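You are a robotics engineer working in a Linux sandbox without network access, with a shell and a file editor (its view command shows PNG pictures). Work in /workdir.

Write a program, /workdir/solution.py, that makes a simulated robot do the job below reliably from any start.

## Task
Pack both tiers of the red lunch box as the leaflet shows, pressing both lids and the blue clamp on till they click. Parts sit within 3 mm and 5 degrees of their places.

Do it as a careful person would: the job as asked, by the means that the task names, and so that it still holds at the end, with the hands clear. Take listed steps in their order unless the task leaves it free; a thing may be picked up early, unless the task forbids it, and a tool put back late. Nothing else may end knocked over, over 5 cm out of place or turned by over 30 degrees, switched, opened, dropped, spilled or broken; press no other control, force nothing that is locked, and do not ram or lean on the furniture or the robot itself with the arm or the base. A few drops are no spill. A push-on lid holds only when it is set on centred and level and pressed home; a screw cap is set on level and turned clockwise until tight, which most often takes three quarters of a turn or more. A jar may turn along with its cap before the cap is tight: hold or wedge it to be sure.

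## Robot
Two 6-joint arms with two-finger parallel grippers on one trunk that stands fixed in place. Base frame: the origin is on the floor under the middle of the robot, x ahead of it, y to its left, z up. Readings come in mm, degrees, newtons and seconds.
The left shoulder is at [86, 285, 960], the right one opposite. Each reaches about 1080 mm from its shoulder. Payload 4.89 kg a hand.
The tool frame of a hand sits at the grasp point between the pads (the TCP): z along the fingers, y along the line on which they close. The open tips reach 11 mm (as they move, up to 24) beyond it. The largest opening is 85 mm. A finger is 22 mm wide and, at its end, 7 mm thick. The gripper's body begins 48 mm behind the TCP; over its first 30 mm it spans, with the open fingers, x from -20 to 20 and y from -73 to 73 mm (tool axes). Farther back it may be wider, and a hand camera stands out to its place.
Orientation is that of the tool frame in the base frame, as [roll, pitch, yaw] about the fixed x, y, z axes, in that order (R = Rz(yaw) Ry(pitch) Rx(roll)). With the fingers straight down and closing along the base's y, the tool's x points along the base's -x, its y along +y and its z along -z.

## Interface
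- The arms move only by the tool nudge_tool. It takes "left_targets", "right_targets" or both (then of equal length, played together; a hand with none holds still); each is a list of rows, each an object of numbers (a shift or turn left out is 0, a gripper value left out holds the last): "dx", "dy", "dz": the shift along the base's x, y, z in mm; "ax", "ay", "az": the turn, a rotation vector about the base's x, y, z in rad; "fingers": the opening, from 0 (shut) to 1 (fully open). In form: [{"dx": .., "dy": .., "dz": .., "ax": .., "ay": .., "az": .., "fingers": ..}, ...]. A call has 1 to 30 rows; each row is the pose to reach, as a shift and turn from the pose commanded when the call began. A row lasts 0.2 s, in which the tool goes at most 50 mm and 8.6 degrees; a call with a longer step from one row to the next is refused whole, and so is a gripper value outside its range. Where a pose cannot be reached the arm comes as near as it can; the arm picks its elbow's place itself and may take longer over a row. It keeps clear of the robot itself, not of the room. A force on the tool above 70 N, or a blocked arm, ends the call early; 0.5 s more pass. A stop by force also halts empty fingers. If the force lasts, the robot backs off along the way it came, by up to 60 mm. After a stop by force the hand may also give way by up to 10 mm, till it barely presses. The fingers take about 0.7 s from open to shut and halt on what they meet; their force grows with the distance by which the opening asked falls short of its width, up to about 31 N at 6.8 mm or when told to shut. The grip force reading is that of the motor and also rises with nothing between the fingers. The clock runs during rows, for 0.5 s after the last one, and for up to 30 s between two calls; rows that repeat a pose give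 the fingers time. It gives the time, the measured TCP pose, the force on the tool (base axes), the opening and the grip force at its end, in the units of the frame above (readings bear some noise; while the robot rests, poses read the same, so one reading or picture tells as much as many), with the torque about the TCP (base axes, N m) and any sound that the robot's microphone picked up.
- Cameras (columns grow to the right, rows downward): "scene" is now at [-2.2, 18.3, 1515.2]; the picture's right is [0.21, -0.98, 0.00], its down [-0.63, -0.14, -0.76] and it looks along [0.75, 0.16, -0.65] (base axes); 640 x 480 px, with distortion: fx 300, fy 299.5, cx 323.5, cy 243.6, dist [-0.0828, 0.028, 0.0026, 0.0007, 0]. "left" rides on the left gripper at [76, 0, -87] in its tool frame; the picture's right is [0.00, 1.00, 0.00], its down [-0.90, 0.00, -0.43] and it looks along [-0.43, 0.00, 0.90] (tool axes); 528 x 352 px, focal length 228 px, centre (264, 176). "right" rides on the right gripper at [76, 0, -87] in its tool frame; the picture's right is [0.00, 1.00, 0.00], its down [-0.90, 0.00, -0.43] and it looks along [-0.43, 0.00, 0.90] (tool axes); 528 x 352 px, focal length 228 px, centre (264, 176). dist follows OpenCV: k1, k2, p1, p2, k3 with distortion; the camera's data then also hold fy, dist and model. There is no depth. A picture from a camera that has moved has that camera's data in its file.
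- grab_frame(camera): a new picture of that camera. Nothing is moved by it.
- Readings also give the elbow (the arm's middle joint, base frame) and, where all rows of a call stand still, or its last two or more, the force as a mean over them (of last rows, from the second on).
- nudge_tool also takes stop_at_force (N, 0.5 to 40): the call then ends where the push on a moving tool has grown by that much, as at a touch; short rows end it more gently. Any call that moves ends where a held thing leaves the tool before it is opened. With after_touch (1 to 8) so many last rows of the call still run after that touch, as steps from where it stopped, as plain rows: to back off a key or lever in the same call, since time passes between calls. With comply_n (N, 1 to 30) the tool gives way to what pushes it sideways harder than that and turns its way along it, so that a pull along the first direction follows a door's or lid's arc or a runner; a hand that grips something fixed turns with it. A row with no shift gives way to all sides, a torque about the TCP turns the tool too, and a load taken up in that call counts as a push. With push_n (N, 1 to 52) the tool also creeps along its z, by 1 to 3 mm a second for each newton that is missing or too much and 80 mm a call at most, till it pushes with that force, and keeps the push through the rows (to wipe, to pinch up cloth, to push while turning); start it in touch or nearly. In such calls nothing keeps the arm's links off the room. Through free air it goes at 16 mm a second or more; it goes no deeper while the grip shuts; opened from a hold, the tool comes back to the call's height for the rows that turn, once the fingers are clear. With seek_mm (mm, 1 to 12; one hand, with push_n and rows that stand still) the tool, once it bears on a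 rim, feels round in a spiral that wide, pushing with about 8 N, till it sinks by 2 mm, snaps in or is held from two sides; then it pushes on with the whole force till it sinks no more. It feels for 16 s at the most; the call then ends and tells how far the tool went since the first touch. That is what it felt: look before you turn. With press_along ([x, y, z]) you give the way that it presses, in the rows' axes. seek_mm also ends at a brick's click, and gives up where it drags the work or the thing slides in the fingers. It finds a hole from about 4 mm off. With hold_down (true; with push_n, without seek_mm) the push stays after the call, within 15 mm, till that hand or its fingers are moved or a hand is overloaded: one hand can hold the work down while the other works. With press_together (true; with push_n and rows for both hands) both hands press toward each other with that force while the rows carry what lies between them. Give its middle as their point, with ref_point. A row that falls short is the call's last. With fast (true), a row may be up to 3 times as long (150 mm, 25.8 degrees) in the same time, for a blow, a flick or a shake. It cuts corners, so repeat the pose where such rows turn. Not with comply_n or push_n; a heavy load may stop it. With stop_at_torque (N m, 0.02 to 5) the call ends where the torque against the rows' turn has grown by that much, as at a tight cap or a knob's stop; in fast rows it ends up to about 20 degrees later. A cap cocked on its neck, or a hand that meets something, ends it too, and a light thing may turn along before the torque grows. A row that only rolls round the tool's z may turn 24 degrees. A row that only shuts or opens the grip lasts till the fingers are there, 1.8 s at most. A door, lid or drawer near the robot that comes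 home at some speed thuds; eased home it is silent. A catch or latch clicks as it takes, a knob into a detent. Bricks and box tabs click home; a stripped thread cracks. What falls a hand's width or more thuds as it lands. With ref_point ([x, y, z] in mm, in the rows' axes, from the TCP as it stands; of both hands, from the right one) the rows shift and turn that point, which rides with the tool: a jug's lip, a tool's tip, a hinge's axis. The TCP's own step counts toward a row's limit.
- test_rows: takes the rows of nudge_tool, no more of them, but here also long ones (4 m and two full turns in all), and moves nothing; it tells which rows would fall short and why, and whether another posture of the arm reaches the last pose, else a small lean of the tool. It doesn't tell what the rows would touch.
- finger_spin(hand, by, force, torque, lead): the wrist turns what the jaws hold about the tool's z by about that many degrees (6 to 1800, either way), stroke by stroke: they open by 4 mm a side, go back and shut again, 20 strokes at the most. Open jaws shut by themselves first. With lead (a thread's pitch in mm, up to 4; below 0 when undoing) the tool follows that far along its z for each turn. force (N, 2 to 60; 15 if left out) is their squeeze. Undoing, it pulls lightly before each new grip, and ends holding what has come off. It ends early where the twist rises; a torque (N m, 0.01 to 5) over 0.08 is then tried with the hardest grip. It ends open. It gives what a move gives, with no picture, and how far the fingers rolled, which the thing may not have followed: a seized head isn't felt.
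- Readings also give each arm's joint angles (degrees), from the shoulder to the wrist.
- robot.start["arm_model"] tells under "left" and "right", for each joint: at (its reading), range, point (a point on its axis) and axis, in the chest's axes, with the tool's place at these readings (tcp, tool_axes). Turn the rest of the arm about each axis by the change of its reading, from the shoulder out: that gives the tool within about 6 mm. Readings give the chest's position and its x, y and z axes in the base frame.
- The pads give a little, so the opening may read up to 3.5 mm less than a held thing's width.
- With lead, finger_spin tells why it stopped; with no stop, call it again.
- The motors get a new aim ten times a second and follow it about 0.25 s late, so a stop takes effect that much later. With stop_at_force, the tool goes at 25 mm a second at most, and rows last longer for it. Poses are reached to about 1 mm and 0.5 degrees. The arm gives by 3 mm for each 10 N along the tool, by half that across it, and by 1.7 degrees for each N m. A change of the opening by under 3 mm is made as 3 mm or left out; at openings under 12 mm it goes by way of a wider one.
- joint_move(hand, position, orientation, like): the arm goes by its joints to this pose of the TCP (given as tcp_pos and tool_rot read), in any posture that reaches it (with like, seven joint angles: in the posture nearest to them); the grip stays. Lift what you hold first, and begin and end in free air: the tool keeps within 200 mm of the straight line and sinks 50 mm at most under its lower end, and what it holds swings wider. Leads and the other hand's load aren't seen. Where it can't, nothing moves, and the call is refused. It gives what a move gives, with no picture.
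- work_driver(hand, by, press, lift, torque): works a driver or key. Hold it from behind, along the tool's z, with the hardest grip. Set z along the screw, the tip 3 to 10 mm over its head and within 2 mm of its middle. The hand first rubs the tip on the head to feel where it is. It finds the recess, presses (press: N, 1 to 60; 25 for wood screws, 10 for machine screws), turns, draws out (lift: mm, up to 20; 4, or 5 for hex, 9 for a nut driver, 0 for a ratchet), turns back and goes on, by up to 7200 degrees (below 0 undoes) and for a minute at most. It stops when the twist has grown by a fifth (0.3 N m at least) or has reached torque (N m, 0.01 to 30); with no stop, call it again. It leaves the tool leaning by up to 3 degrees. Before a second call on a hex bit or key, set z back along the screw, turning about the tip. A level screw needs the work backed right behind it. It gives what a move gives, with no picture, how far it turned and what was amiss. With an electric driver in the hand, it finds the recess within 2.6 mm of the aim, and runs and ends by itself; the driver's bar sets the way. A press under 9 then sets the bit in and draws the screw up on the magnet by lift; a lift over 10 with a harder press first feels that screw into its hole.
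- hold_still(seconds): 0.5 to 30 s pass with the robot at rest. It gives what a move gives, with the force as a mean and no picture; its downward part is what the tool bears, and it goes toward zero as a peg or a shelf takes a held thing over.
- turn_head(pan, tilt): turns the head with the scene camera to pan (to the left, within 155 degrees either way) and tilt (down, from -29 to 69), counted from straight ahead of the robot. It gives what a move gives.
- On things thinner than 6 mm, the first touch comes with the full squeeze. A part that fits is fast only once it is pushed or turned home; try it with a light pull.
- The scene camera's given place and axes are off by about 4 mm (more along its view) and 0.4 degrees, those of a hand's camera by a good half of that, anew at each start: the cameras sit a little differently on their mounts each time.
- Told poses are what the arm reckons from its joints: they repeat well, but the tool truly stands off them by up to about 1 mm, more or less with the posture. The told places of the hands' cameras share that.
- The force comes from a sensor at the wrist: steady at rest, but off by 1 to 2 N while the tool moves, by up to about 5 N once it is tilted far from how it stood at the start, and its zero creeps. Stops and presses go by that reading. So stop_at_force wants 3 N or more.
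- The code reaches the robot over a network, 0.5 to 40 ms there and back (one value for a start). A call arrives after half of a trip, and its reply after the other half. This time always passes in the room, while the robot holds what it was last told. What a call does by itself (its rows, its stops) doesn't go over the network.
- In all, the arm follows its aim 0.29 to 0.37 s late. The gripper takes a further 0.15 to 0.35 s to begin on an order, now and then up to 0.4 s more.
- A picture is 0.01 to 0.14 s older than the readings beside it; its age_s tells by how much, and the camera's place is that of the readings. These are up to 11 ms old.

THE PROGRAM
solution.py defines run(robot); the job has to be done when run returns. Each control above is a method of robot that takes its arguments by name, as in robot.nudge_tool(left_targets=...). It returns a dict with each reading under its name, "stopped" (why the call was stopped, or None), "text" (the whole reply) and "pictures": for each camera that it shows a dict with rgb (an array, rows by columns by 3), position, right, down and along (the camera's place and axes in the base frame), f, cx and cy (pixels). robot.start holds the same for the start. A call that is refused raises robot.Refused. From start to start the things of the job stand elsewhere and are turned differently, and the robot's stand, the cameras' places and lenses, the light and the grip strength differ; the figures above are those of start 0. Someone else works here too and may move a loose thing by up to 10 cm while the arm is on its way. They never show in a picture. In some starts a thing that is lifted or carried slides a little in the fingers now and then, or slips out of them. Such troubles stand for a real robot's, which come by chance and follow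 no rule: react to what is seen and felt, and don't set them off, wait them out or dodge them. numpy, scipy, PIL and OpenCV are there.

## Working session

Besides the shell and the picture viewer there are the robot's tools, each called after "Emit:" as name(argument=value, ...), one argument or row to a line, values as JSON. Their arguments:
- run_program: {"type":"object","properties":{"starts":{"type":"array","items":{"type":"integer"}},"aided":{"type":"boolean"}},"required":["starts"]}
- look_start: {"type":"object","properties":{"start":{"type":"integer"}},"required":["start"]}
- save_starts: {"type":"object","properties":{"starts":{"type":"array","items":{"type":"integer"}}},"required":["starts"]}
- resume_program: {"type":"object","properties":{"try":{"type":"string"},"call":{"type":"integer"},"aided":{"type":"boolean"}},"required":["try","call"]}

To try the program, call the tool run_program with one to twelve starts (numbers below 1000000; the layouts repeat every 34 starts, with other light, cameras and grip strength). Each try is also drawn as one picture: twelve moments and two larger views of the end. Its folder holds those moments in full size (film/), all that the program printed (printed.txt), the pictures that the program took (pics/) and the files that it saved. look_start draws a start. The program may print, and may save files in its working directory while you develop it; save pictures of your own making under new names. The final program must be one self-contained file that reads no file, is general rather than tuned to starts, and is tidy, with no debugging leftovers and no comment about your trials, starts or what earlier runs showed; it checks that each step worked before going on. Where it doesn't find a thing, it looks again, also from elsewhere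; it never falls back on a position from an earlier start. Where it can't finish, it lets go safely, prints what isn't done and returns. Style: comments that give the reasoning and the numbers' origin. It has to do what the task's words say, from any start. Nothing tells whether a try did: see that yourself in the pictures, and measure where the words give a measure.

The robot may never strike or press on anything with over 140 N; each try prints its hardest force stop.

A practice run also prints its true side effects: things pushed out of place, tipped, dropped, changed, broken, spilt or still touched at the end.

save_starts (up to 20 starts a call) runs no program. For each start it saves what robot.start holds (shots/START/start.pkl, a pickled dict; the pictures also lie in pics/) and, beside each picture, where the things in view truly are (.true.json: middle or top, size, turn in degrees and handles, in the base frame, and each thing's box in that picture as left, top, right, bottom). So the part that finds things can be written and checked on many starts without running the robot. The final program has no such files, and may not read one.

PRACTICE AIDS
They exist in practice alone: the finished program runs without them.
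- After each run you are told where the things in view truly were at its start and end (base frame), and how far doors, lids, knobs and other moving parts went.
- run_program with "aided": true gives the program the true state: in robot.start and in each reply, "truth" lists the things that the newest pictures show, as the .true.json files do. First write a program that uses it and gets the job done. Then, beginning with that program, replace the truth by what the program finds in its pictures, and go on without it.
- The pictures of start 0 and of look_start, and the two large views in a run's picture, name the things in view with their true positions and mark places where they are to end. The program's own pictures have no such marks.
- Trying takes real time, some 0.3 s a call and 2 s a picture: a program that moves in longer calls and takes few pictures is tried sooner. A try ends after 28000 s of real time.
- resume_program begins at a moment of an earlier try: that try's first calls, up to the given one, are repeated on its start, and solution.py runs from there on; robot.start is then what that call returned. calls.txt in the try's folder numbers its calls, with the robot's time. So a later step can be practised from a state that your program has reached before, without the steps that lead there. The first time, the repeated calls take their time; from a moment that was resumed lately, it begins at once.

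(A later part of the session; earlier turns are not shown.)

View /workdir/tmp/mont0.png

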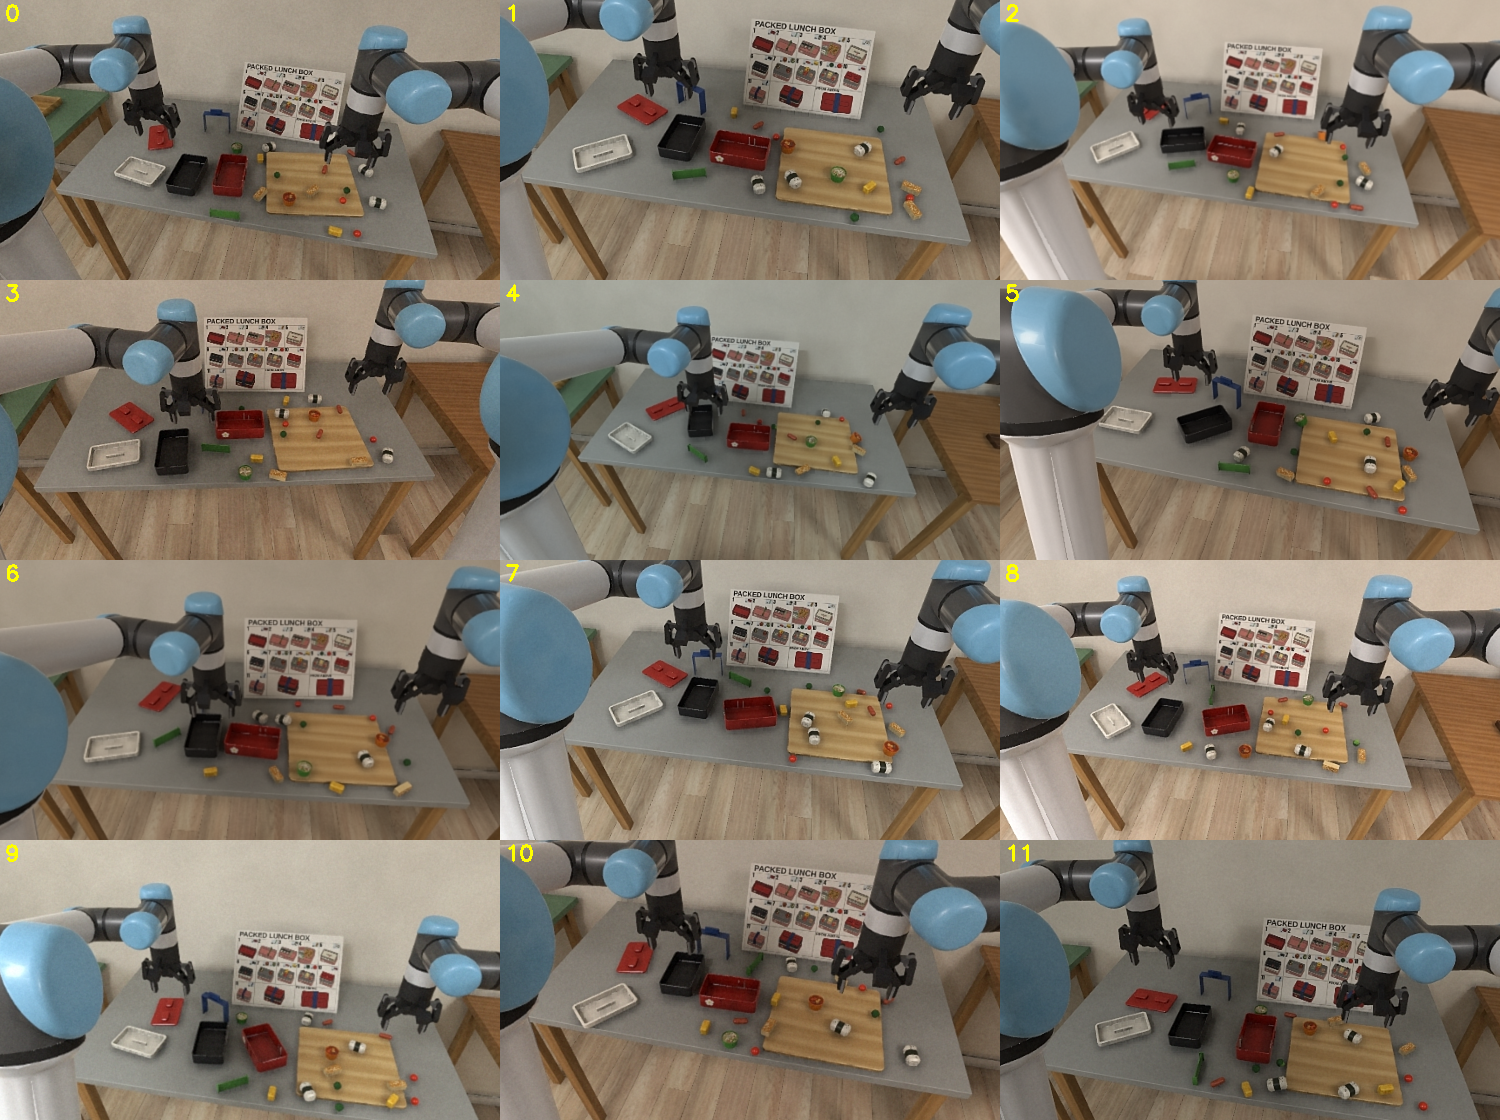

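View /workdir/tmp/mont1.png

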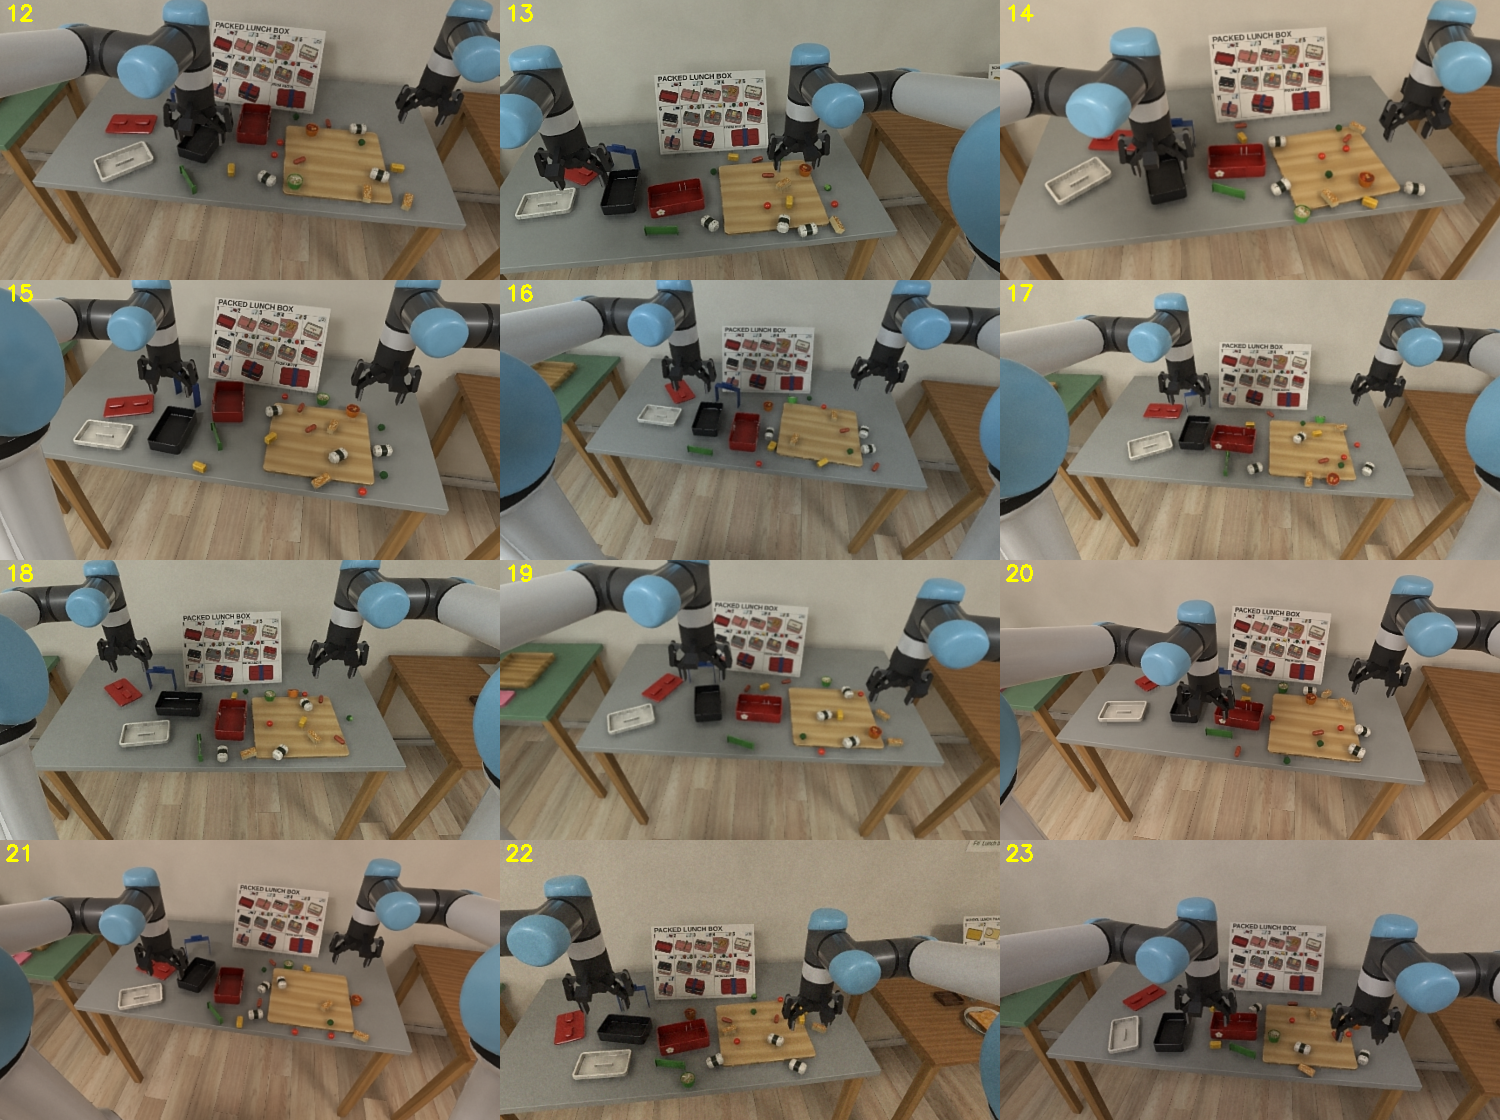

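View /workdir/tmp/mont2.png

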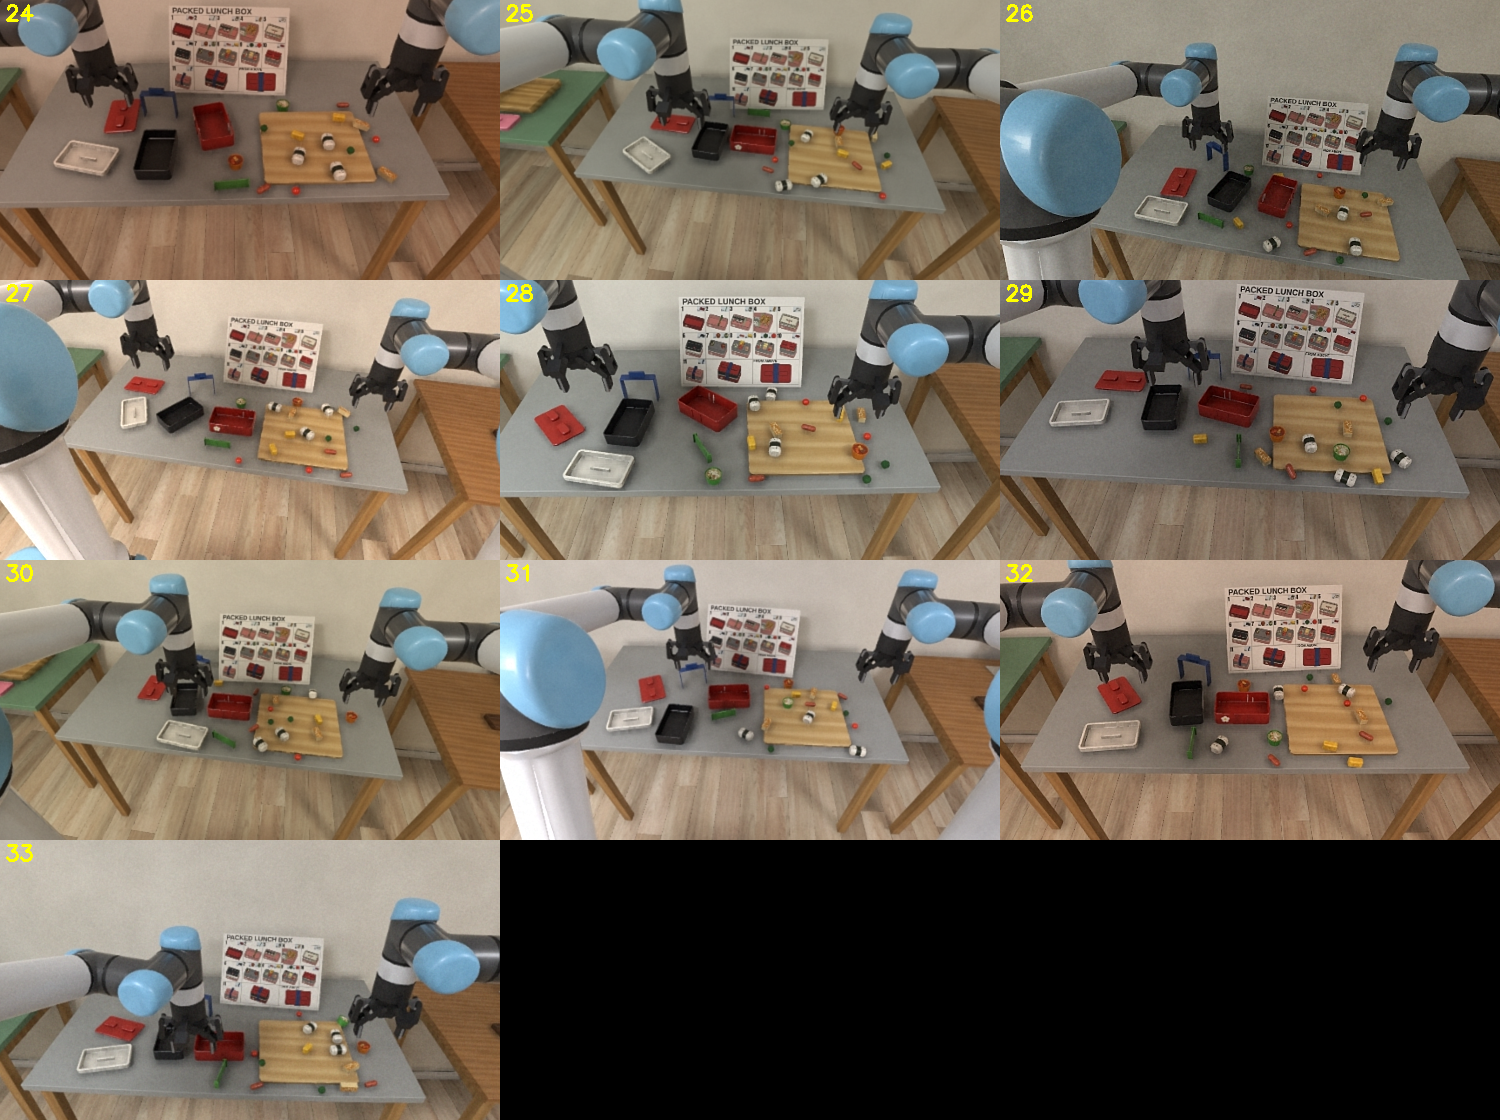

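```bash
cd /workdir; cat > tmp/tab.py <<'E'
import json, collections
allr=collections.defaultdict(list)
for s in range(34):
    seen={}
    for c in ['scene','left','right']:
        for t in json.load(open(f'shots/{s}/pics/000_{c}.true.json'))['things']:
            seen[(t['name'],tuple(t.get('centre',t.get('top',[]))))]=t
    for k,t in seen.items(): allr[k[0]].append((s,t))
for n,l in allr.items():
    print('==',n,len(l),set(tuple(t['size']) for s,t in l), set(k for s,t in l for k in t))
    print('; '.join(f"{s}:{[int(v) for v in t['centre']]} y{int(t['yaw'])} t{t['tilt']}".replace(', ',',') for s,t in l))
E
python3 tmp/tab.py
```

```text
== lunch box 34 {(172.0, 111.0, 46.0)} {'yaw', 'box', 'name', 'foot_top_z', 'size', 'centre', 'tilt'}
0:[755,228,753] y-175 t0; 1:[776,144,753] y-94 t0; 2:[774,193,753] y-95 t0; 3:[815,-17,753] y-90 t0; 4:[756,77,753] y-90 t0; 5:[839,143,753] y179 t0; 6:[758,34,753] y-96 t0; 7:[759,107,753] y105 t0; 8:[776,193,753] y-69 t0; 9:[786,86,753] y-152 t0; 10:[775,219,753] y-89 t0; 11:[790,123,753] y179 t0; 12:[907,83,753] y-1 t0; 13:[769,115,753] y-82 t0; 14:[796,-106,753] y-95 t0; 15:[890,227,753] y-171 t0; 16:[730,121,753] y0 t0; 17:[777,116,753] y-94 t0; 18:[774,40,753] y-4 t0; 19:[779,-7,753] y-93 t0; 20:[770,140,753] y-95 t0; 21:[769,190,753] y3 t0; 22:[787,93,753] y-81 t0; 23:[817,135,753] y-88 t0; 24:[848,72,753] y-166 t0; 25:[802,64,753] y-92 t0; 26:[821,55,753] y168 t0; 27:[777,190,753] y-90 t0; 28:[877,95,753] y52 t0; 29:[846,109,753] y73 t0; 30:[807,185,753] y90 t0; 31:[847,116,753] y96 t0; 32:[793,7,753] y-90 t0; 33:[809,109,753] y92 t0
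== box divider 34 {(14.0, 97.0, 34.0)} {'yaw', 'box', 'name', 'foot_top_z', 'size', 'centre', 'tilt'}
0:[579,204,747] y-176 t0; 1:[657,274,747] y19 t0; 2:[678,362,747] y21 t0; 3:[705,67,747] y172 t0; 4:[643,266,747] y-33 t0; 5:[620,205,747] y-174 t0; 6:[759,321,747] y43 t0; 7:[943,169,747] y153 t0; 8:[927,283,747] y-83 t0; 9:[618,160,747] y31 t0; 10:[938,173,747] y-107 t0; 11:[636,271,747] y95 t0; 12:[627,255,747] y127 t0; 13:[644,154,747] y175 t0; 14:[683,-69,747] y153 t0; 15:[719,231,747] y-63 t0; 16:[611,276,747] y176 t0; 17:[648,129,747] y-88 t0; 18:[642,145,747] y99 t0; 19:[610,55,747] y161 t0; 20:[667,197,747] y-2 t0; 21:[617,217,747] y-47 t0; 22:[673,133,747] y-15 t0; 23:[700,91,747] y-21 t0; 24:[608,12,747] y6 t0; 25:[981,58,747] y-2 t0; 26:[659,271,747] y-15 t0; 27:[656,224,747] y178 t0; 28:[708,102,747] y119 t0; 29:[668,66,747] y-87 t0; 30:[634,178,747] y154 t0; 31:[744,129,747] y19 t0; 32:[650,154,747] y89 t0; 33:[687,95,747] y78 t0
== side dish tier 34 {(172.0, 104.0, 46.0)} {'yaw', 'box', 'name', 'foot_top_z', 'size', 'centre', 'tilt'}
0:[723,380,753] y-1 t0; 1:[801,335,753] y-4 t0; 2:[803,396,753] y106 t0; 3:[690,208,753] y3 t0; 4:[826,297,753] y12 t0; 5:[783,353,753] y129 t0; 6:[771,197,753] y1 t0; 7:[810,296,753] y-3 t0; 8:[758,436,753] y-5 t0; 9:[777,267,753] y6 t0; 10:[831,389,753] y1 t0; 11:[804,346,753] y2 t0; 12:[799,246,753] y-15 t0; 13:[818,294,753] y0 t0; 14:[761,111,753] y9 t0; 15:[719,372,753] y176 t0; 16:[781,283,753] y2 t0; 17:[800,280,753] y0 t0; 18:[858,245,753] y86 t0; 19:[798,195,753] y10 t0; 20:[795,345,753] y2 t0; 21:[809,341,753] y-12 t0; 22:[849,302,753] y-104 t0; 23:[759,357,753] y-174 t0; 24:[723,233,753] y-1 t0; 25:[775,226,753] y-5 t0; 26:[808,238,753] y-17 t0; 27:[779,407,753] y143 t0; 28:[815,330,753] y172 t0; 29:[829,314,753] y4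 t0; 30:[826,380,753] y11 t0; 31:[679,304,753] y-4 t0; 32:[816,187,753] y6 t0; 33:[835,287,753] y4 t0
== rice roll 102 {(32.0, 52.0, 30.0)} {'yaw', 'box', 'name', 'foot_top_z', 'size', 'centre', 'tilt'}
0:[730,-286,745] y-9 t0; 0:[951,115,745] y38 t0; 0:[885,-261,745] y135 t180; 1:[653,72,745] y-70 t0; 1:[843,-230,757] y-137 t0; 1:[680,-23,757] y-58 t0; 2:[921,187,745] y-88 t0; 2:[799,28,757] y56 t0; 2:[702,-288,745] y-31 t0; 3:[965,-326,745] y-10 t0; 3:[650,-510,745] y69 t0; 3:[865,-178,757] y164 t0; 4:[590,-34,745] y-1 t0; 4:[601,-382,745] y60 t180; 4:[955,-255,752] y-89 t21; 5:[683,197,745] y-114 t0; 5:[962,-221,746] y24 t90; 5:[720,-200,757] y-92 t0; 6:[886,16,745] y-40 t0; 6:[699,-316,757] y107 t0; 6:[868,-66,752] y159 t30; 7:[679,-109,757] y95 t0; 7:[595,-309,745] y-179 t0; 7:[751,-90,757] y-109 t0; 8:[767,28,757] y-106 t0; 8:[619,219,745] y-65 t0; 8:[657,-96,757] y-19 t0; 9:[830,-226,757] y161 t0; 9:[618,-62,757] y113 t0; 9:[966,-59,745] y75 t0; 10:[963,53,745] y102 t0; 10:[650,-303,745] y-84 t0; 10:[700,-112,757] y156 t0; 11:[627,-152,757] y-143 t0; 11:[844,-174,757] y147 t0; 11:[620,41,750] y-168 t15; 12:[918,-279,757] y4 t0; 12:[706,-319,757] y-20 t0; 12:[661,20,745] y-32 t0; 13:[620,-204,757] y70 t0; 13:[656,12,745] y-46 t0; 13:[596,-273,746] y7 t22; 14:[675,-218,750] y19 t15; 14:[863,-248,757] y176 t0; 14:[615,-602,745] y159 t0; 15:[861,65,757] y-155 t0; 15:[693,-145,757] y39 t0; 15:[749,-284,745] y-167 t0; 16:[707,-358,749] y17 t25; 16:[736,23,746] y-96 t90; 16:[803,-359,745] y71 t0; 17:[803,-153,757] y-134 t0; 17:[635,21,745] y-154 t0; 17:[667,-402,745] y57 t0; 18:[851,-250,757] y-67 t0; 18:[613,-126,757] y-131 t0; 18:[616,66,745] y92 t0; 19:[749,-252,757] y-159 t0; 19:[624,-328,757] y21 t0; 19:[889,-369,757] y-78 t0; 20:[958,-130,745] y-178 t0; 20:[645,-278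,757] y-30 t0; 20:[748,-315,752] y-178 t21; 21:[787,51,745] y63 t0; 21:[636,65,745] y-164 t0; 21:[816,-20,757] y-75 t0; 22:[665,-12,751] y8 t18; 22:[726,-225,757] y143 t0; 22:[612,-274,745] y141 t180; 23:[938,64,745] y50 t0; 23:[715,-326,745] y67 t0; 23:[724,-115,757] y159 t0; 24:[641,-287,757] y99 t0; 24:[703,-184,757] y-107 t0; 24:[761,-282,757] y-90 t0; 25:[624,-175,757] y-142 t0; 25:[597,-57,745] y-161 t0; 25:[844,-142,757] y-116 t0; 26:[602,51,745] y-138 t0; 26:[772,-180,757] y77 t0; 26:[633,-209,757] y-88 t0; 27:[907,-185,757] y116 t0; 27:[754,-103,757] y-41 t0; 27:[887,31,757] y160 t0; 28:[894,-53,757] y98 t0; 28:[698,-105,757] y84 t0; 28:[953,-113,745] y-102 t0; 29:[591,-219,746] y155 t22; 29:[665,-382,745] y-56 t0; 29:[697,-131,757] y99 t0; 30:[622,43,757] y-49 t0; 30:[937,-153,752] y86 t23; 30:[681,-31,757] y128 t0; 31:[648,35,745] y-31 t0; 31:[738,-205,757] y60 t0; 31:[592,-363,745] y-9 t0; 32:[644,73,745] y-120 t0; 32:[876,-115,745] y-90 t4; 32:[873,-345,757] y137 t0; 33:[798,-304,757] y-172 t0; 33:[869,-313,757] y-87 t0; 33:[914,-222,757] y43 t0
== sesame toast finger 68 {(23.0, 52.0, 20.0)} {'yaw', 'box', 'name', 'foot_top_z', 'size', 'centre', 'tilt'}
0:[689,107,746] y60 t15; 0:[732,-66,752] y-127 t0; 1:[640,-354,740] y114 t0; 1:[719,-363,740] y-26 t0; 2:[778,-300,740] y108 t0; 2:[630,-125,752] y51 t0; 3:[622,-398,752] y-177 t0; 3:[587,-130,740] y-20 t0; 4:[742,-366,748] y-16 t17; 4:[614,-138,746] y-147 t19; 5:[633,49,745] y-26 t10; 5:[725,-322,740] y-67 t0; 6:[633,-41,740] y-62 t0; 6:[601,-408,741] y-149 t90; 7:[782,-214,752] y-55 t0; 7:[762,-387,740] y-49 t0; 8:[673,-300,740] y83 t0; 8:[612,-190,741] y-18 t90; 9:[685,-329,752] y13 t0; 9:[715,-139,752] y-149 t0; 10:[663,83,752] y73 t0; 10:[918,-113,747] y-72 t15; 11:[915,-122,752] y-153 t0; 11:[835,-345,740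] y41 t0; 12:[633,-272,752] y-99 t0; 12:[627,-391,740] y-113 t0; 13:[790,-240,752] y-148 t0; 13:[605,-365,745] y-83 t33; 14:[612,-343,752] y110 t0; 14:[903,-538,752] y-55 t0; 15:[600,-98,747] y39 t17; 15:[822,-132,752] y-110 t0; 16:[876,-241,752] y86 t0; 16:[713,-76,752] y-109 t0; 17:[600,-173,747] y84 t16; 17:[886,-337,752] y23 t0; 18:[616,-21,746] y14 t14; 18:[684,-252,752] y-63 t0; 19:[643,-492,740] y179 t0; 19:[779,-488,740] y-52 t0; 20:[946,-200,747] y-123 t14; 20:[887,-261,752] y-77 t0; 21:[719,-201,752] y48 t0; 21:[602,-319,740] y-19 t0; 22:[798,-71,752] y20 t0; 22:[781,-403,740] y141 t0; 23:[918,-166,752] y95 t0; 23:[641,-127,745] y148 t34; 24:[845,-409,749] y172 t20; 24:[639,-433,740] y130 t0; 25:[897,-420,741] y80 t90; 25:[828,-266,752] y94 t0; 26:[862,-342,752] y-159 t0; 26:[774,-110,752] y146 t0; 27:[861,-42,752] y-103 t0; 27:[915,-256,749] y-15 t21; 28:[772,-113,752] y107 t0; 28:[852,-395,740] y81 t0; 29:[767,-247,752] y-94 t0; 29:[654,-1,740] y127 t0; 30:[706,-160,752] y106 t0; 30:[869,4,752] y94 t0; 31:[889,-241,752] y-107 t0; 31:[697,-41,752] y67 t0; 32:[952,-326,740] y-84 t0; 32:[755,-366,752] y98 t0; 33:[649,-309,741] y179 t90; 33:[722,-333,752] y29 t0
== salad cup 34 {(46.0, 46.0, 27.0)} {'yaw', 'box', 'name', 'foot_top_z', 'size', 'centre', 'tilt'}
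0:[916,242,743] y-135 t0; 1:[719,-150,755] y-2 t0; 2:[656,166,743] y-108 t0; 3:[596,-28,743] y-144 t0; 4:[755,-175,755] y102 t0; 5:[882,29,751] y170 t32; 6:[646,-123,755] y15 t0; 7:[915,-200,755] y3 t0; 8:[934,-120,755] y114 t0; 9:[930,187,743] y-165 t0; 10:[602,179,743] y101 t0; 11:[925,132,743] y-163 t0; 12:[648,-63,755] y73 t0; 13:[944,-254,749] y-145 t20; 14:[573,-253,743] y158 t0; 15:[968,-99,743] y65 t0; 16:[959,-63,751] y-67 t32; 17:[935,-253,751] y-25 t29; 18:[903,-111,755] y152 t0; 19:[970,-297,743] y83 t0; 20:[960,-18,743] y-139 t0; 21:[950,-44,743] y-45 t0; 22:[603,76,743] y89 t0; 23:[772,-15,755] y29 t0; 24:[953,-163,743] y-4 t0; 25:[915,-58,743] y48 t0; 26:[959,193,743] y-123 t0; 27:[901,178,743] y168 t0; 28:[605,66,743] y-1 t0; 29:[668,-215,755] y-45 t0; 30:[952,-39,743] y23 t0; 31:[814,-127,755] y-59 t0; 32:[669,-89,743] y-51 t0; 33:[965,-360,751] y86 t29
== stew cup 34 {(46.0, 46.0, 27.0)} {'yaw', 'box', 'name', 'foot_top_z', 'size', 'centre', 'tilt'}
0:[675,9,755] y-78 t0; 1:[812,2,755] y-17 t0; 2:[929,-152,751] y129 t29; 3:[846,-297,755] y38 t0; 4:[807,-365,750] y174 t29; 5:[806,-333,743] y1 t0; 6:[784,-386,755] y-36 t0; 7:[660,-343,755] y-16 t0; 8:[636,100,743] y-173 t0; 9:[787,-139,755] y-79 t0; 10:[782,-39,755] y-115 t0; 11:[857,-38,755] y96 t0; 12:[890,-118,755] y-152 t0; 13:[845,-330,755] y-42 t0; 14:[659,-467,755] y-78 t0; 15:[907,-198,755] y-117 t0; 16:[907,43,743] y-96 t0; 17:[604,-257,750] y80 t28; 18:[927,-209,750] y172 t29; 19:[671,-423,755] y-23 t0; 20:[891,-131,755] y-138 t0; 21:[775,-322,743] y163 t0; 22:[915,69,743] y-145 t0; 23:[885,-333,743] y167 t0; 24:[692,1,743] y-44 t0; 25:[898,-272,755] y64 t0; 26:[875,-172,755] y-33 t0; 27:[945,-61,743] y-122 t0; 28:[678,-342,755] y-63 t0; 29:[727,-40,755] y-98 t0; 30:[820,-302,743] y58 t0; 31:[954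,-139,743] y-58 t0; 32:[909,3,743] y-41 t0; 33:[825,-404,743] y43 t0
== omelette slice 68 {(40.0, 20.0, 24.0)} {'yaw', 'box', 'name', 'foot_top_z', 'size', 'centre', 'tilt'}
0:[880,139,740] y11 t90; 0:[587,-143,742] y82 t0; 1:[689,-238,754] y-42 t0; 1:[968,200,742] y3 t0; 2:[597,97,742] y-9 t0; 2:[964,268,742] y86 t0; 3:[657,-68,742] y83 t0; 3:[960,-208,742] y-18 t0; 4:[590,38,742] y68 t0; 4:[666,-267,754] y21 t0; 5:[818,-82,754] y20 t0; 5:[656,-281,754] y144 t0; 6:[596,-216,742] y64 t0; 6:[627,155,742] y105 t0; 7:[854,-242,754] y109 t0; 7:[800,-6,740] y12 t90; 8:[806,-33,754] y166 t0; 8:[632,309,742] y-46 t0; 9:[607,41,742] y-4 t0; 9:[624,-304,754] y-37 t0; 10:[634,258,742] y177 t0; 10:[775,80,754] y168 t0; 11:[593,121,742] y30 t0; 11:[651,-253,754] y108 t0; 12:[758,-387,742] y-94 t0; 12:[685,132,742] y7 t0; 13:[705,-241,754] y163 t0; 13:[968,-89,742] y-108 t0; 14:[915,-141,742] y-163 t0; 14:[588,-453,742] y-127 t0; 15:[734,61,754] y144 t0; 15:[592,252,742] y73 t0; 16:[616,-178,748] y127 t23; 16:[677,9,740] y160 t90; 17:[879,56,742] y-88 t0; 17:[836,-227,754] y-72 t0; 18:[757,-222,754] y152 t0; 18:[914,33,742] y-9 t0; 19:[757,-313,754] y175 t0; 19:[921,-28,742] y-54 t0; 20:[941,139,742] y53 t0; 20:[865,128,742] y87 t0; 21:[936,-126,750] y-153 t23; 21:[593,118,742] y-176 t0; 22:[879,-371,748] y75 t19; 22:[822,-346,754] y-13 t0; 23:[929,236,742] y162 t0; 23:[723,190,742] y99 t0; 24:[877,-341,754] y-103 t0; 24:[793,-193,754] y60 t0; 25:[766,-273,754] y70 t0; 25:[739,-432,742] y123 t0; 26:[945,66,742] y-74 t0; 26:[668,175,742] y-134 t0; 27:[655,18,754] y24 t0; 27:[738,-38,754] y-79 t0; 28:[719,-39,754] y-174 t0; 28:[834,-319,754] y-16 t0; 29:[598,-305,748] y12 t20; 29:[710,180,742] y-82 t0; 30:[968,270,742] y-82 t0; 30:[779,-169,754] y16 t0; 31:[873,-166,754] y-88 t0; 31:[810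,-315,754] y-19 t0; 32:[583,-311,742] y82 t0; 32:[633,-246,754] y-105 t0; 33:[922,194,742] y148 t0; 33:[805,-198,754] y142 t0
== small sausage 68 {(44.0, 19.0, 18.0)} {'yaw', 'box', 'name', 'foot_top_z', 'size', 'centre', 'tilt'}
0:[854,-108,751] y169 t0; 0:[987,-218,739] y43 t144; 1:[919,108,739] y143 t0; 1:[831,-348,739] y135 t0; 2:[905,25,751] y-68 t0; 2:[596,-253,739] y89 t0; 3:[890,-407,751] y-1 t0; 3:[756,-299,751] y-29 t0; 4:[780,-100,751] y56 t0; 4:[921,122,739] y9 t0; 5:[618,-203,751] y-147 t0; 5:[842,-264,751] y0 t0; 6:[857,-442,739] y-29 t0; 6:[970,-275,739] y-92 t108; 7:[831,-310,751] y-164 t0; 7:[935,-289,746] y-155 t32; 8:[936,-266,746] y-71 t30; 8:[928,-18,751] y116 t0; 9:[907,-336,751] y-104 t0; 9:[966,-135,739] y-56 t0; 10:[681,167,739] y104 t0; 10:[861,-260,739] y136 t108; 11:[933,30,739] y-98 t0; 11:[604,206,739] y-49 t0; 12:[957,-181,739] y-174 t0; 12:[744,-77,751] y125 t0; 13:[842,-198,751] y84 t0; 13:[948,-177,739] y-70 t108; 14:[986,-146,739] y-90 t0; 14:[854,-483,751] y131 t0; 15:[901,-24,751] y165 t0; 15:[803,-61,751] y137 t0; 16:[630,-374,739] y145 t0; 16:[794,-278,751] y114 t0; 17:[690,-237,751] y113 t0; 17:[968,-32,739] y-137 t0; 18:[891,-317,751] y164 t0; 18:[672,-339,751] y-143 t0; 19:[967,-123,739] y-70 t0; 19:[912,45,739] y160 t0; 20:[601,120,739] y175 t0; 20:[716,-153,751] y112 t0; 21:[963,29,739] y-139 t0; 21:[703,58,739] y177 t0; 22:[856,-68,751] y-123 t0; 22:[839,-254,751] y-19 t0; 23:[992,-90,739] y-88 t0; 23:[803,-241,751] y-162 t0; 24:[598,-75,739] y126 t0; 24:[963,-377,739] y-89 t108; 25:[666,0,739] y-108 t0; 25:[714,-319,751] y41 t0; 26:[786,-262,751] y-71 t0; 26:[599,-71,739] y-61 t0; 27:[681,-188,751] y89 t0; 27:[594,-240,739] y105 t108; 28:[602,-49,739] y95 t0; 28:[783,-214,751] y-112 t0; 29:[962,63,739] y81 t0; 29:[603,-78,745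] y-151 t31; 30:[704,76,747] y-69 t38; 30:[932,92,739] y164 t0; 31:[888,-370,742] y58 t13; 31:[819,-220,751] y-95 t0; 32:[593,-83,739] y38 t0; 32:[674,-363,751] y-130 t0; 33:[665,-385,739] y107 t0; 33:[648,-21,739] y114 t0
== cherry tomato 68 {(24.0, 24.0, 22.0)} {'yaw', 'box', 'name', 'foot_top_z', 'size', 'centre', 'tilt'}
0:[593,-211,741] y-22 t0; 0:[710,-169,753] y-171 t0; 1:[868,42,741] y83 t0; 1:[680,-354,741] y180 t77; 2:[595,-182,741] y-66 t0; 2:[871,-225,753] y82 t0; 3:[730,-489,741] y-133 t0; 3:[810,-184,753] y150 t0; 4:[867,42,741] y-164 t0; 4:[921,-324,753] y-128 t0; 5:[582,-288,741] y37 t0; 5:[628,-74,753] y16 t0; 6:[973,-123,741] y-72 t0; 6:[900,-383,753] y-93 t0; 7:[593,-47,741] y35 t0; 7:[877,-382,742] y109 t140; 8:[840,27,753] y87 t0; 8:[770,-182,753] y-34 t0; 9:[734,-395,741] y-43 t0; 9:[642,-376,741] y39 t103; 10:[583,105,741] y-114 t0; 10:[885,-179,753] y-6 t0; 11:[713,-328,741] y146 t0; 11:[622,-351,741] y16 t0; 12:[769,3,741] y-93 t0; 12:[831,-12,741] y-114 t0; 13:[700,-170,753] y-38 t0; 13:[691,-388,741] y63 t0; 14:[803,-460,753] y103 t0; 14:[780,-372,753] y149 t0; 15:[965,36,741] y-158 t0; 15:[586,-213,741] y62 t0; 16:[585,50,741] y-101 t0; 16:[931,-202,753] y103 t0; 17:[713,-318,753] y90 t0; 17:[798,-391,741] y-40 t0; 18:[750,-100,753] y-103 t0; 18:[934,-260,741] y-98 t0; 19:[886,-425,753] y14 t0; 19:[589,-223,741] y104 t0; 20:[749,-236,753] y-168 t0; 20:[765,16,753] y-66 t0; 21:[586,-213,741] y-78 t0; 21:[583,-84,741] y-31 t0; 22:[740,-92,753] y-177 t0; 22:[951,-295,753] y-141 t0; 23:[871,-83,753] y-177 t0; 23:[815,-290,753] y-44 t0; 24:[587,-163,741] y-62 t0; 24:[785,-443,741] y73 t0; 25:[595,-389,741] y-37 t0; 25:[715,-24,742] y-98 t103; 26:[695,2,741] y70 t0; 26:[986,-102,741] y-168 t0; 27:[593,-113,741] y170 t0; 27:[594,133,741] y-49 t0; 28:[903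,-222,753] y-111 t0; 28:[755,-389,741] y72 t0; 29:[958,-161,741] y63 t0; 29:[910,-317,753] y169 t0; 30:[815,21,753] y167 t0; 30:[595,-91,741] y141 t0; 31:[915,-42,753] y-152 t0; 31:[717,-383,741] y23 t0; 32:[815,-335,753] y24 t0; 32:[888,-204,753] y76 t0; 33:[785,-12,742] y161 t40; 33:[1018,-194,741] y139 t0
```

```bash
cd /workdir; cat > tmp/geo.py <<'E'
import numpy as np, cv2, pickle
def ray(p,u,v):
    if 'dist' in p:
        K=np.array([[p['f'],0,p['cx']],[0,p.get('fy',p['f']),p['cy']],[0,0,1.]])
        x,y=cv2.undistortPoints(np.array([[[u,v]]],float),K,np.array(p['dist']))[0,0]
    else: x,y=(u-p['cx'])/p['f'],(v-p['cy'])/p['f']
    return x*np.array(p['right'])+y*np.array(p['down'])+np.array(p['along'])
def hit(p,u,v,z):
    r=ray(p,u,v); o=np.array(p['position']); return o+r*(z-o[2])/r[2]
def load(s): return pickle.load(open(f'/workdir/shots/{s}/start.pkl','rb'))
E
cd tmp; python3 -c "
from geo import *
d=load(28); p=d['pictures']['scene']
im=p['rgb'][90:230,240:400]
cv2.imwrite('a.png',cv2.resize(im,None,fx=7,fy=7,interpolation=cv2.INTER_CUBIC)[:,:,::-1])
print(hit(p,261,197,730),hit(p,382,197,730)); print(d['text'])
for s in range(34):
    d=load(s)
    print(s,[(c,round(d['pictures'][c]['f'],1),d['pictures'][c]['cx'],d['pictures'][c]['cy'],d['pictures'][c].get('dist'),d['pictures'][c]['rgb'].shape[:2]) for c in ['scene','left','right']],d['chest position'])
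"
```

```text
[1015.01480631  210.95668866  730.        ] [1010.98333131 -216.04233447  730.        ]
time_s: 0.0
left_tcp_pos: [608.6, 317.2, 1048.9]
left_tool_rot: [-179.9, 0.1, 179.9]
left_contact_force: [0.0, 0.0, 0.0]
left_ft_torque: [0.0, 0.0, 0.0]
left_width: 85.3
left_grasp_force: 0.1
left_joint angles: [-3.3, 8.1, 0.0, 95.2, 103.4, 89.9, -3.4]
left_elbow: [120.1, 415.9, 1380.9]
right_tcp_pos: [592.5, -268.8, 978.2]
right_tool_rot: [180.0, 0.0, 179.9]
right_contact_force: [0.0, 0.0, 0.0]
right_ft_torque: [0.0, 0.0, 0.0]
right_width: 85.3
right_grasp_force: 0.0
right_joint angles: [1.9, 10.6, 0.0, 103.1, 113.7, 90.0, 1.9]
right_elbow: [138.0, -410.1, 1377.9]
chest position: [-0.1, -0.1, 960.1]
chest axes: [[1.0, -0.0004, 0.0], [0.0004, 1.0, 0.0], [0.0, 0.0, 1.0]]
head pan, tilt: [-0.5, 44.8]
0 [('scene', 300.0, 323.5, 243.6, array([-0.0828,  0.028 ,  0.0026,  0.0007,  0.    ]), (480, 640)), ('left', 228.0, 264.0, 176.0, None, (352, 528)), ('right', 228.0, 264.0, 176.0, None, (352, 528))] [-0.0, -0.0, 960.1]
1 [('scene', 355.2, 323.5, 243.6, array([-0.0828,  0.028 ,  0.0026,  0.0007,  0.    ]), (480, 640)), ('left', 228.0, 264.0, 176.0, None, (352, 528)), ('right', 228.0, 264.0, 176.0, None, (352, 528))] [-0.2, -0.1, 960.0]
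2 [('scene', 289.8, 323.5, 243.6, array([-0.0828,  0.028 ,  0.0026,  0.0007,  0.    ]), (480, 640)), ('left', 228.0, 264.0, 176.0, None, (352, 528)), ('right', 228.0, 264.0, 176.0, None, (352, 528))] [0.2, -0.1, 960.1]
3 [('scene', 302.5, 323.5, 243.6, array([-0.0828,  0.028 ,  0.0026,  0.0007,  0.    ]), (480, 640)), ('left', 228.0, 264.0, 176.0, None, (352, 528)), ('right', 228.0, 264.0, 176.0, None, (352, 528))] [-0.0, 0.3, 959.9]
4 [('scene', 262.0, 323.5, 243.6, array([-0.0828,  0.028 ,  0.0026,  0.0007,  0.    ]), (480, 640)), ('left', 228.0, 264.0, 176.0, None, (352, 528)), ('right', 228.0, 264.0, 176.0, None, (352, 528))] [-0.1, 0.4, 960.0]
5 [('scene', 326.1, 323.5, 243.6, array([-0.0828,  0.028 ,  0.0026,  0.0007,  0.    ]), (480, 640)), ('left', 228.0, 264.0, 176.0, None, (352, 528)), ('right', 228.0, 264.0, 176.0, None, (352, 528))] [-0.0, 0.1, 960.0]
6 [('scene', 331.8, 323.5, 243.6, array([-0.0828,  0.028 ,  0.0026,  0.0007,  0.    ]), (480, 640)), ('left', 228.0, 264.0, 176.0, None, (352, 528)), ('right', 228.0, 264.0, 176.0, None, (352, 528))] [0.1, -0.0, 960.1]
7 [('scene', 317.6, 323.5, 243.6, array([-0.0828,  0.028 ,  0.0026,  0.0007,  0.    ]), (480, 640)), ('left', 228.0, 264.0, 176.0, None, (352, 528)), ('right', 228.0, 264.0, 176.0, None, (352, 528))] [-0.1, 0.0, 960.0]
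8 [('scene', 288.0, 323.5, 243.6, array([-0.0828,  0.028 ,  0.0026,  0.0007,  0.    ]), (480, 640)), ('left', 228.0, 264.0, 176.0, None, (352, 528)), ('right', 228.0, 264.0, 176.0, None, (352, 528))] [-0.1, 0.1, 959.9]
9 [('scene', 322.3, 323.5, 243.6, array([-0.0828,  0.028 ,  0.0026,  0.0007,  0.    ]), (480, 640)), ('left', 228.0, 264.0, 176.0, None, (352, 528)), ('right', 228.0, 264.0, 176.0, None, (352, 528))] [-0.1, -0.1, 960.0]
10 [('scene', 362.6, 323.5, 243.6, array([-0.0828,  0.028 ,  0.0026,  0.0007,  0.    ]), (480, 640)), ('left', 228.0, 264.0, 176.0, None, (352, 528)), ('right', 228.0, 264.0, 176.0, None, (352, 528))] [0.0, 0.1, 959.9]
11 [('scene', 349.4, 323.5, 243.6, array([-0.0828,  0.028 ,  0.0026,  0.0007,  0.    ]), (480, 640)), ('left', 228.0, 264.0, 176.0, None, (352, 528)), ('right', 228.0, 264.0, 176.0, None, (352, 528))] [-0.0, -0.1, 960.0]
12 [('scene', 332.8, 323.5, 243.6, array([-0.0828,  0.028 ,  0.0026,  0.0007,  0.    ]), (480, 640)), ('left', 228.0, 264.0, 176.0, None, (352, 528)), ('right', 228.0, 264.0, 176.0, None, (352, 528))] [-0.1, -0.0, 960.0]
13 [('scene', 333.1, 323.5, 243.6, array([-0.0828,  0.028 ,  0.0026,  0.0007,  0.    ]), (480, 640)), ('left', 228.0, 264.0, 176.0, None, (352, 528)), ('right', 228.0, 264.0, 176.0, None, (352, 528))] [0.0, 0.1, 960.0]
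14 [('scene', 363.2, 323.5, 243.6, array([-0.0828,  0.028 ,  0.0026,  0.0007,  0.    ]), (480, 640)), ('left', 228.0, 264.0, 176.0, None, (352, 528)), ('right', 228.0, 264.0, 176.0, None, (352, 528))] [-0.2, 0.0, 960.1]
15 [('scene', 339.7, 323.5, 243.6, array([-0.0828,  0.028 ,  0.0026,  0.0007,  0.    ]), (480, 640)), ('left', 228.0, 264.0, 176.0, None, (352, 528)), ('right', 228.0, 264.0, 176.0, None, (352, 528))] [-0.3, 0.2, 960.0]
16 [('scene', 266.1, 323.5, 243.6, array([-0.0828,  0.028 ,  0.0026,  0.0007,  0.    ]), (480, 640)), ('left', 228.0, 264.0, 176.0, None, (352, 528)), ('right', 228.0, 264.0, 176.0, None, (352, 528))] [-0.1, -0.0, 960.0]
17 [('scene', 266.9, 323.5, 243.6, array([-0.0828,  0.028 ,  0.0026,  0.0007,  0.    ]), (480, 640)), ('left', 228.0, 264.0, 176.0, None, (352, 528)), ('right', 228.0, 264.0, 176.0, None, (352, 528))] [0.1, -0.1, 960.1]
18 [('scene', 292.1, 323.5, 243.6, array([-0.0828,  0.028 ,  0.0026,  0.0007,  0.    ]), (480, 640)), ('left', 228.0, 264.0, 176.0, None, (352, 528)), ('right', 228.0, 264.0, 176.0, None, (352, 528))] [-0.1, 0.2, 960.0]
19 [('scene', 280.2, 323.5, 243.6, array([-0.0828,  0.028 ,  0.0026,  0.0007,  0.    ]), (480, 640)), ('left', 228.0, 264.0, 176.0, None, (352, 528)), ('right', 228.0, 264.0, 176.0, None, (352, 528))] [0.0, -0.0, 959.8]
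20 [('scene', 285.8, 323.5, 243.6, array([-0.0828,  0.028 ,  0.0026,  0.0007,  0.    ]), (480, 640)), ('left', 228.0, 264.0, 176.0, None, (352, 528)), ('right', 228.0, 264.0, 176.0, None, (352, 528))] [0.0, -0.1, 960.0]
21 [('scene', 266.5, 323.5, 243.6, array([-0.0828,  0.028 ,  0.0026,  0.0007,  0.    ]), (480, 640)), ('left', 228.0, 264.0, 176.0, None, (352, 528)), ('right', 228.0, 264.0, 176.0, None, (352, 528))] [-0.0, 0.1, 960.1]
22 [('scene', 308.8, 323.5, 243.6, array([-0.0828,  0.028 ,  0.0026,  0.0007,  0.    ]), (480, 640)), ('left', 228.0, 264.0, 176.0, None, (352, 528)), ('right', 228.0, 264.0, 176.0, None, (352, 528))] [-0.0, 0.1, 960.1]
23 [('scene', 295.2, 323.5, 243.6, array([-0.0828,  0.028 ,  0.0026,  0.0007,  0.    ]), (480, 640)), ('left', 228.0, 264.0, 176.0, None, (352, 528)), ('right', 228.0, 264.0, 176.0, None, (352, 528))] [0.0, 0.0, 960.1]
24 [('scene', 352.8, 323.5, 243.6, array([-0.0828,  0.028 ,  0.0026,  0.0007,  0.    ]), (480, 640)), ('left', 228.0, 264.0, 176.0, None, (352, 528)), ('right', 228.0, 264.0, 176.0, None, (352, 528))] [0.0, -0.2, 959.8]
25 [('scene', 284.4, 323.5, 243.6, array([-0.0828,  0.028 ,  0.0026,  0.0007,  0.    ]), (480, 640)), ('left', 228.0, 264.0, 176.0, None, (352, 528)), ('right', 228.0, 264.0, 176.0, None, (352, 528))] [0.0, -0.0, 959.9]
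26 [('scene', 293.5, 323.5, 243.6, array([-0.0828,  0.028 ,  0.0026,  0.0007,  0.    ]), (480, 640)), ('left', 228.0, 264.0, 176.0, None, (352, 528)), ('right', 228.0, 264.0, 176.0, None, (352, 528))] [0.0, -0.0, 959.9]
27 [('scene', 277.3, 323.5, 243.6, array([-0.0828,  0.028 ,  0.0026,  0.0007,  0.    ]), (480, 640)), ('left', 228.0, 264.0, 176.0, None, (352, 528)), ('right', 228.0, 264.0, 176.0, None, (352, 528))] [-0.0, 0.1, 960.0]
28 [('scene', 361.4, 323.5, 243.6, array([-0.0828,  0.028 ,  0.0026,  0.0007,  0.    ]), (480, 640)), ('left', 228.0, 264.0, 176.0, None, (352, 528)), ('right', 228.0, 264.0, 176.0, None, (352, 528))] [-0.1, -0.1, 960.1]
29 [('scene', 362.2, 323.5, 243.6, array([-0.0828,  0.028 ,  0.0026,  0.0007,  0.    ]), (480, 640)), ('left', 228.0, 264.0, 176.0, None, (352, 528)), ('right', 228.0, 264.0, 176.0, None, (352, 528))] [-0.1, 0.2, 960.1]
30 [('scene', 274.6, 323.5, 243.6, array([-0.0828,  0.028 ,  0.0026,  0.0007,  0.    ]), (480, 640)), ('left', 228.0, 264.0, 176.0, None, (352, 528)), ('right', 228.0, 264.0, 176.0, None, (352, 528))] [0.0, 0.0, 960.0]
31 [('scene', 273.2, 323.5, 243.6, array([-0.0828,  0.028 ,  0.0026,  0.0007,  0.    ]), (480, 640)), ('left', 228.0, 264.0, 176.0, None, (352, 528)), ('right', 228.0, 264.0, 176.0, None, (352, 528))] [-0.0, 0.0, 959.9]
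32 [('scene', 343.2, 323.5, 243.6, array([-0.0828,  0.028 ,  0.0026,  0.0007,  0.    ]), (480, 640)), ('left', 228.0, 264.0, 176.0, None, (352, 528)), ('right', 228.0, 264.0, 176.0, None, (352, 528))] [-0.1, -0.1, 960.1]
33 [('scene', 312.7, 323.5, 243.6, array([-0.0828,  0.028 ,  0.0026,  0.0007,  0.    ]), (480, 640)), ('left', 228.0, 264.0, 176.0, None, (352, 528)), ('right', 228.0, 264.0, 176.0, None, (352, 528))] [0.2, -0.2, 959.9]
```

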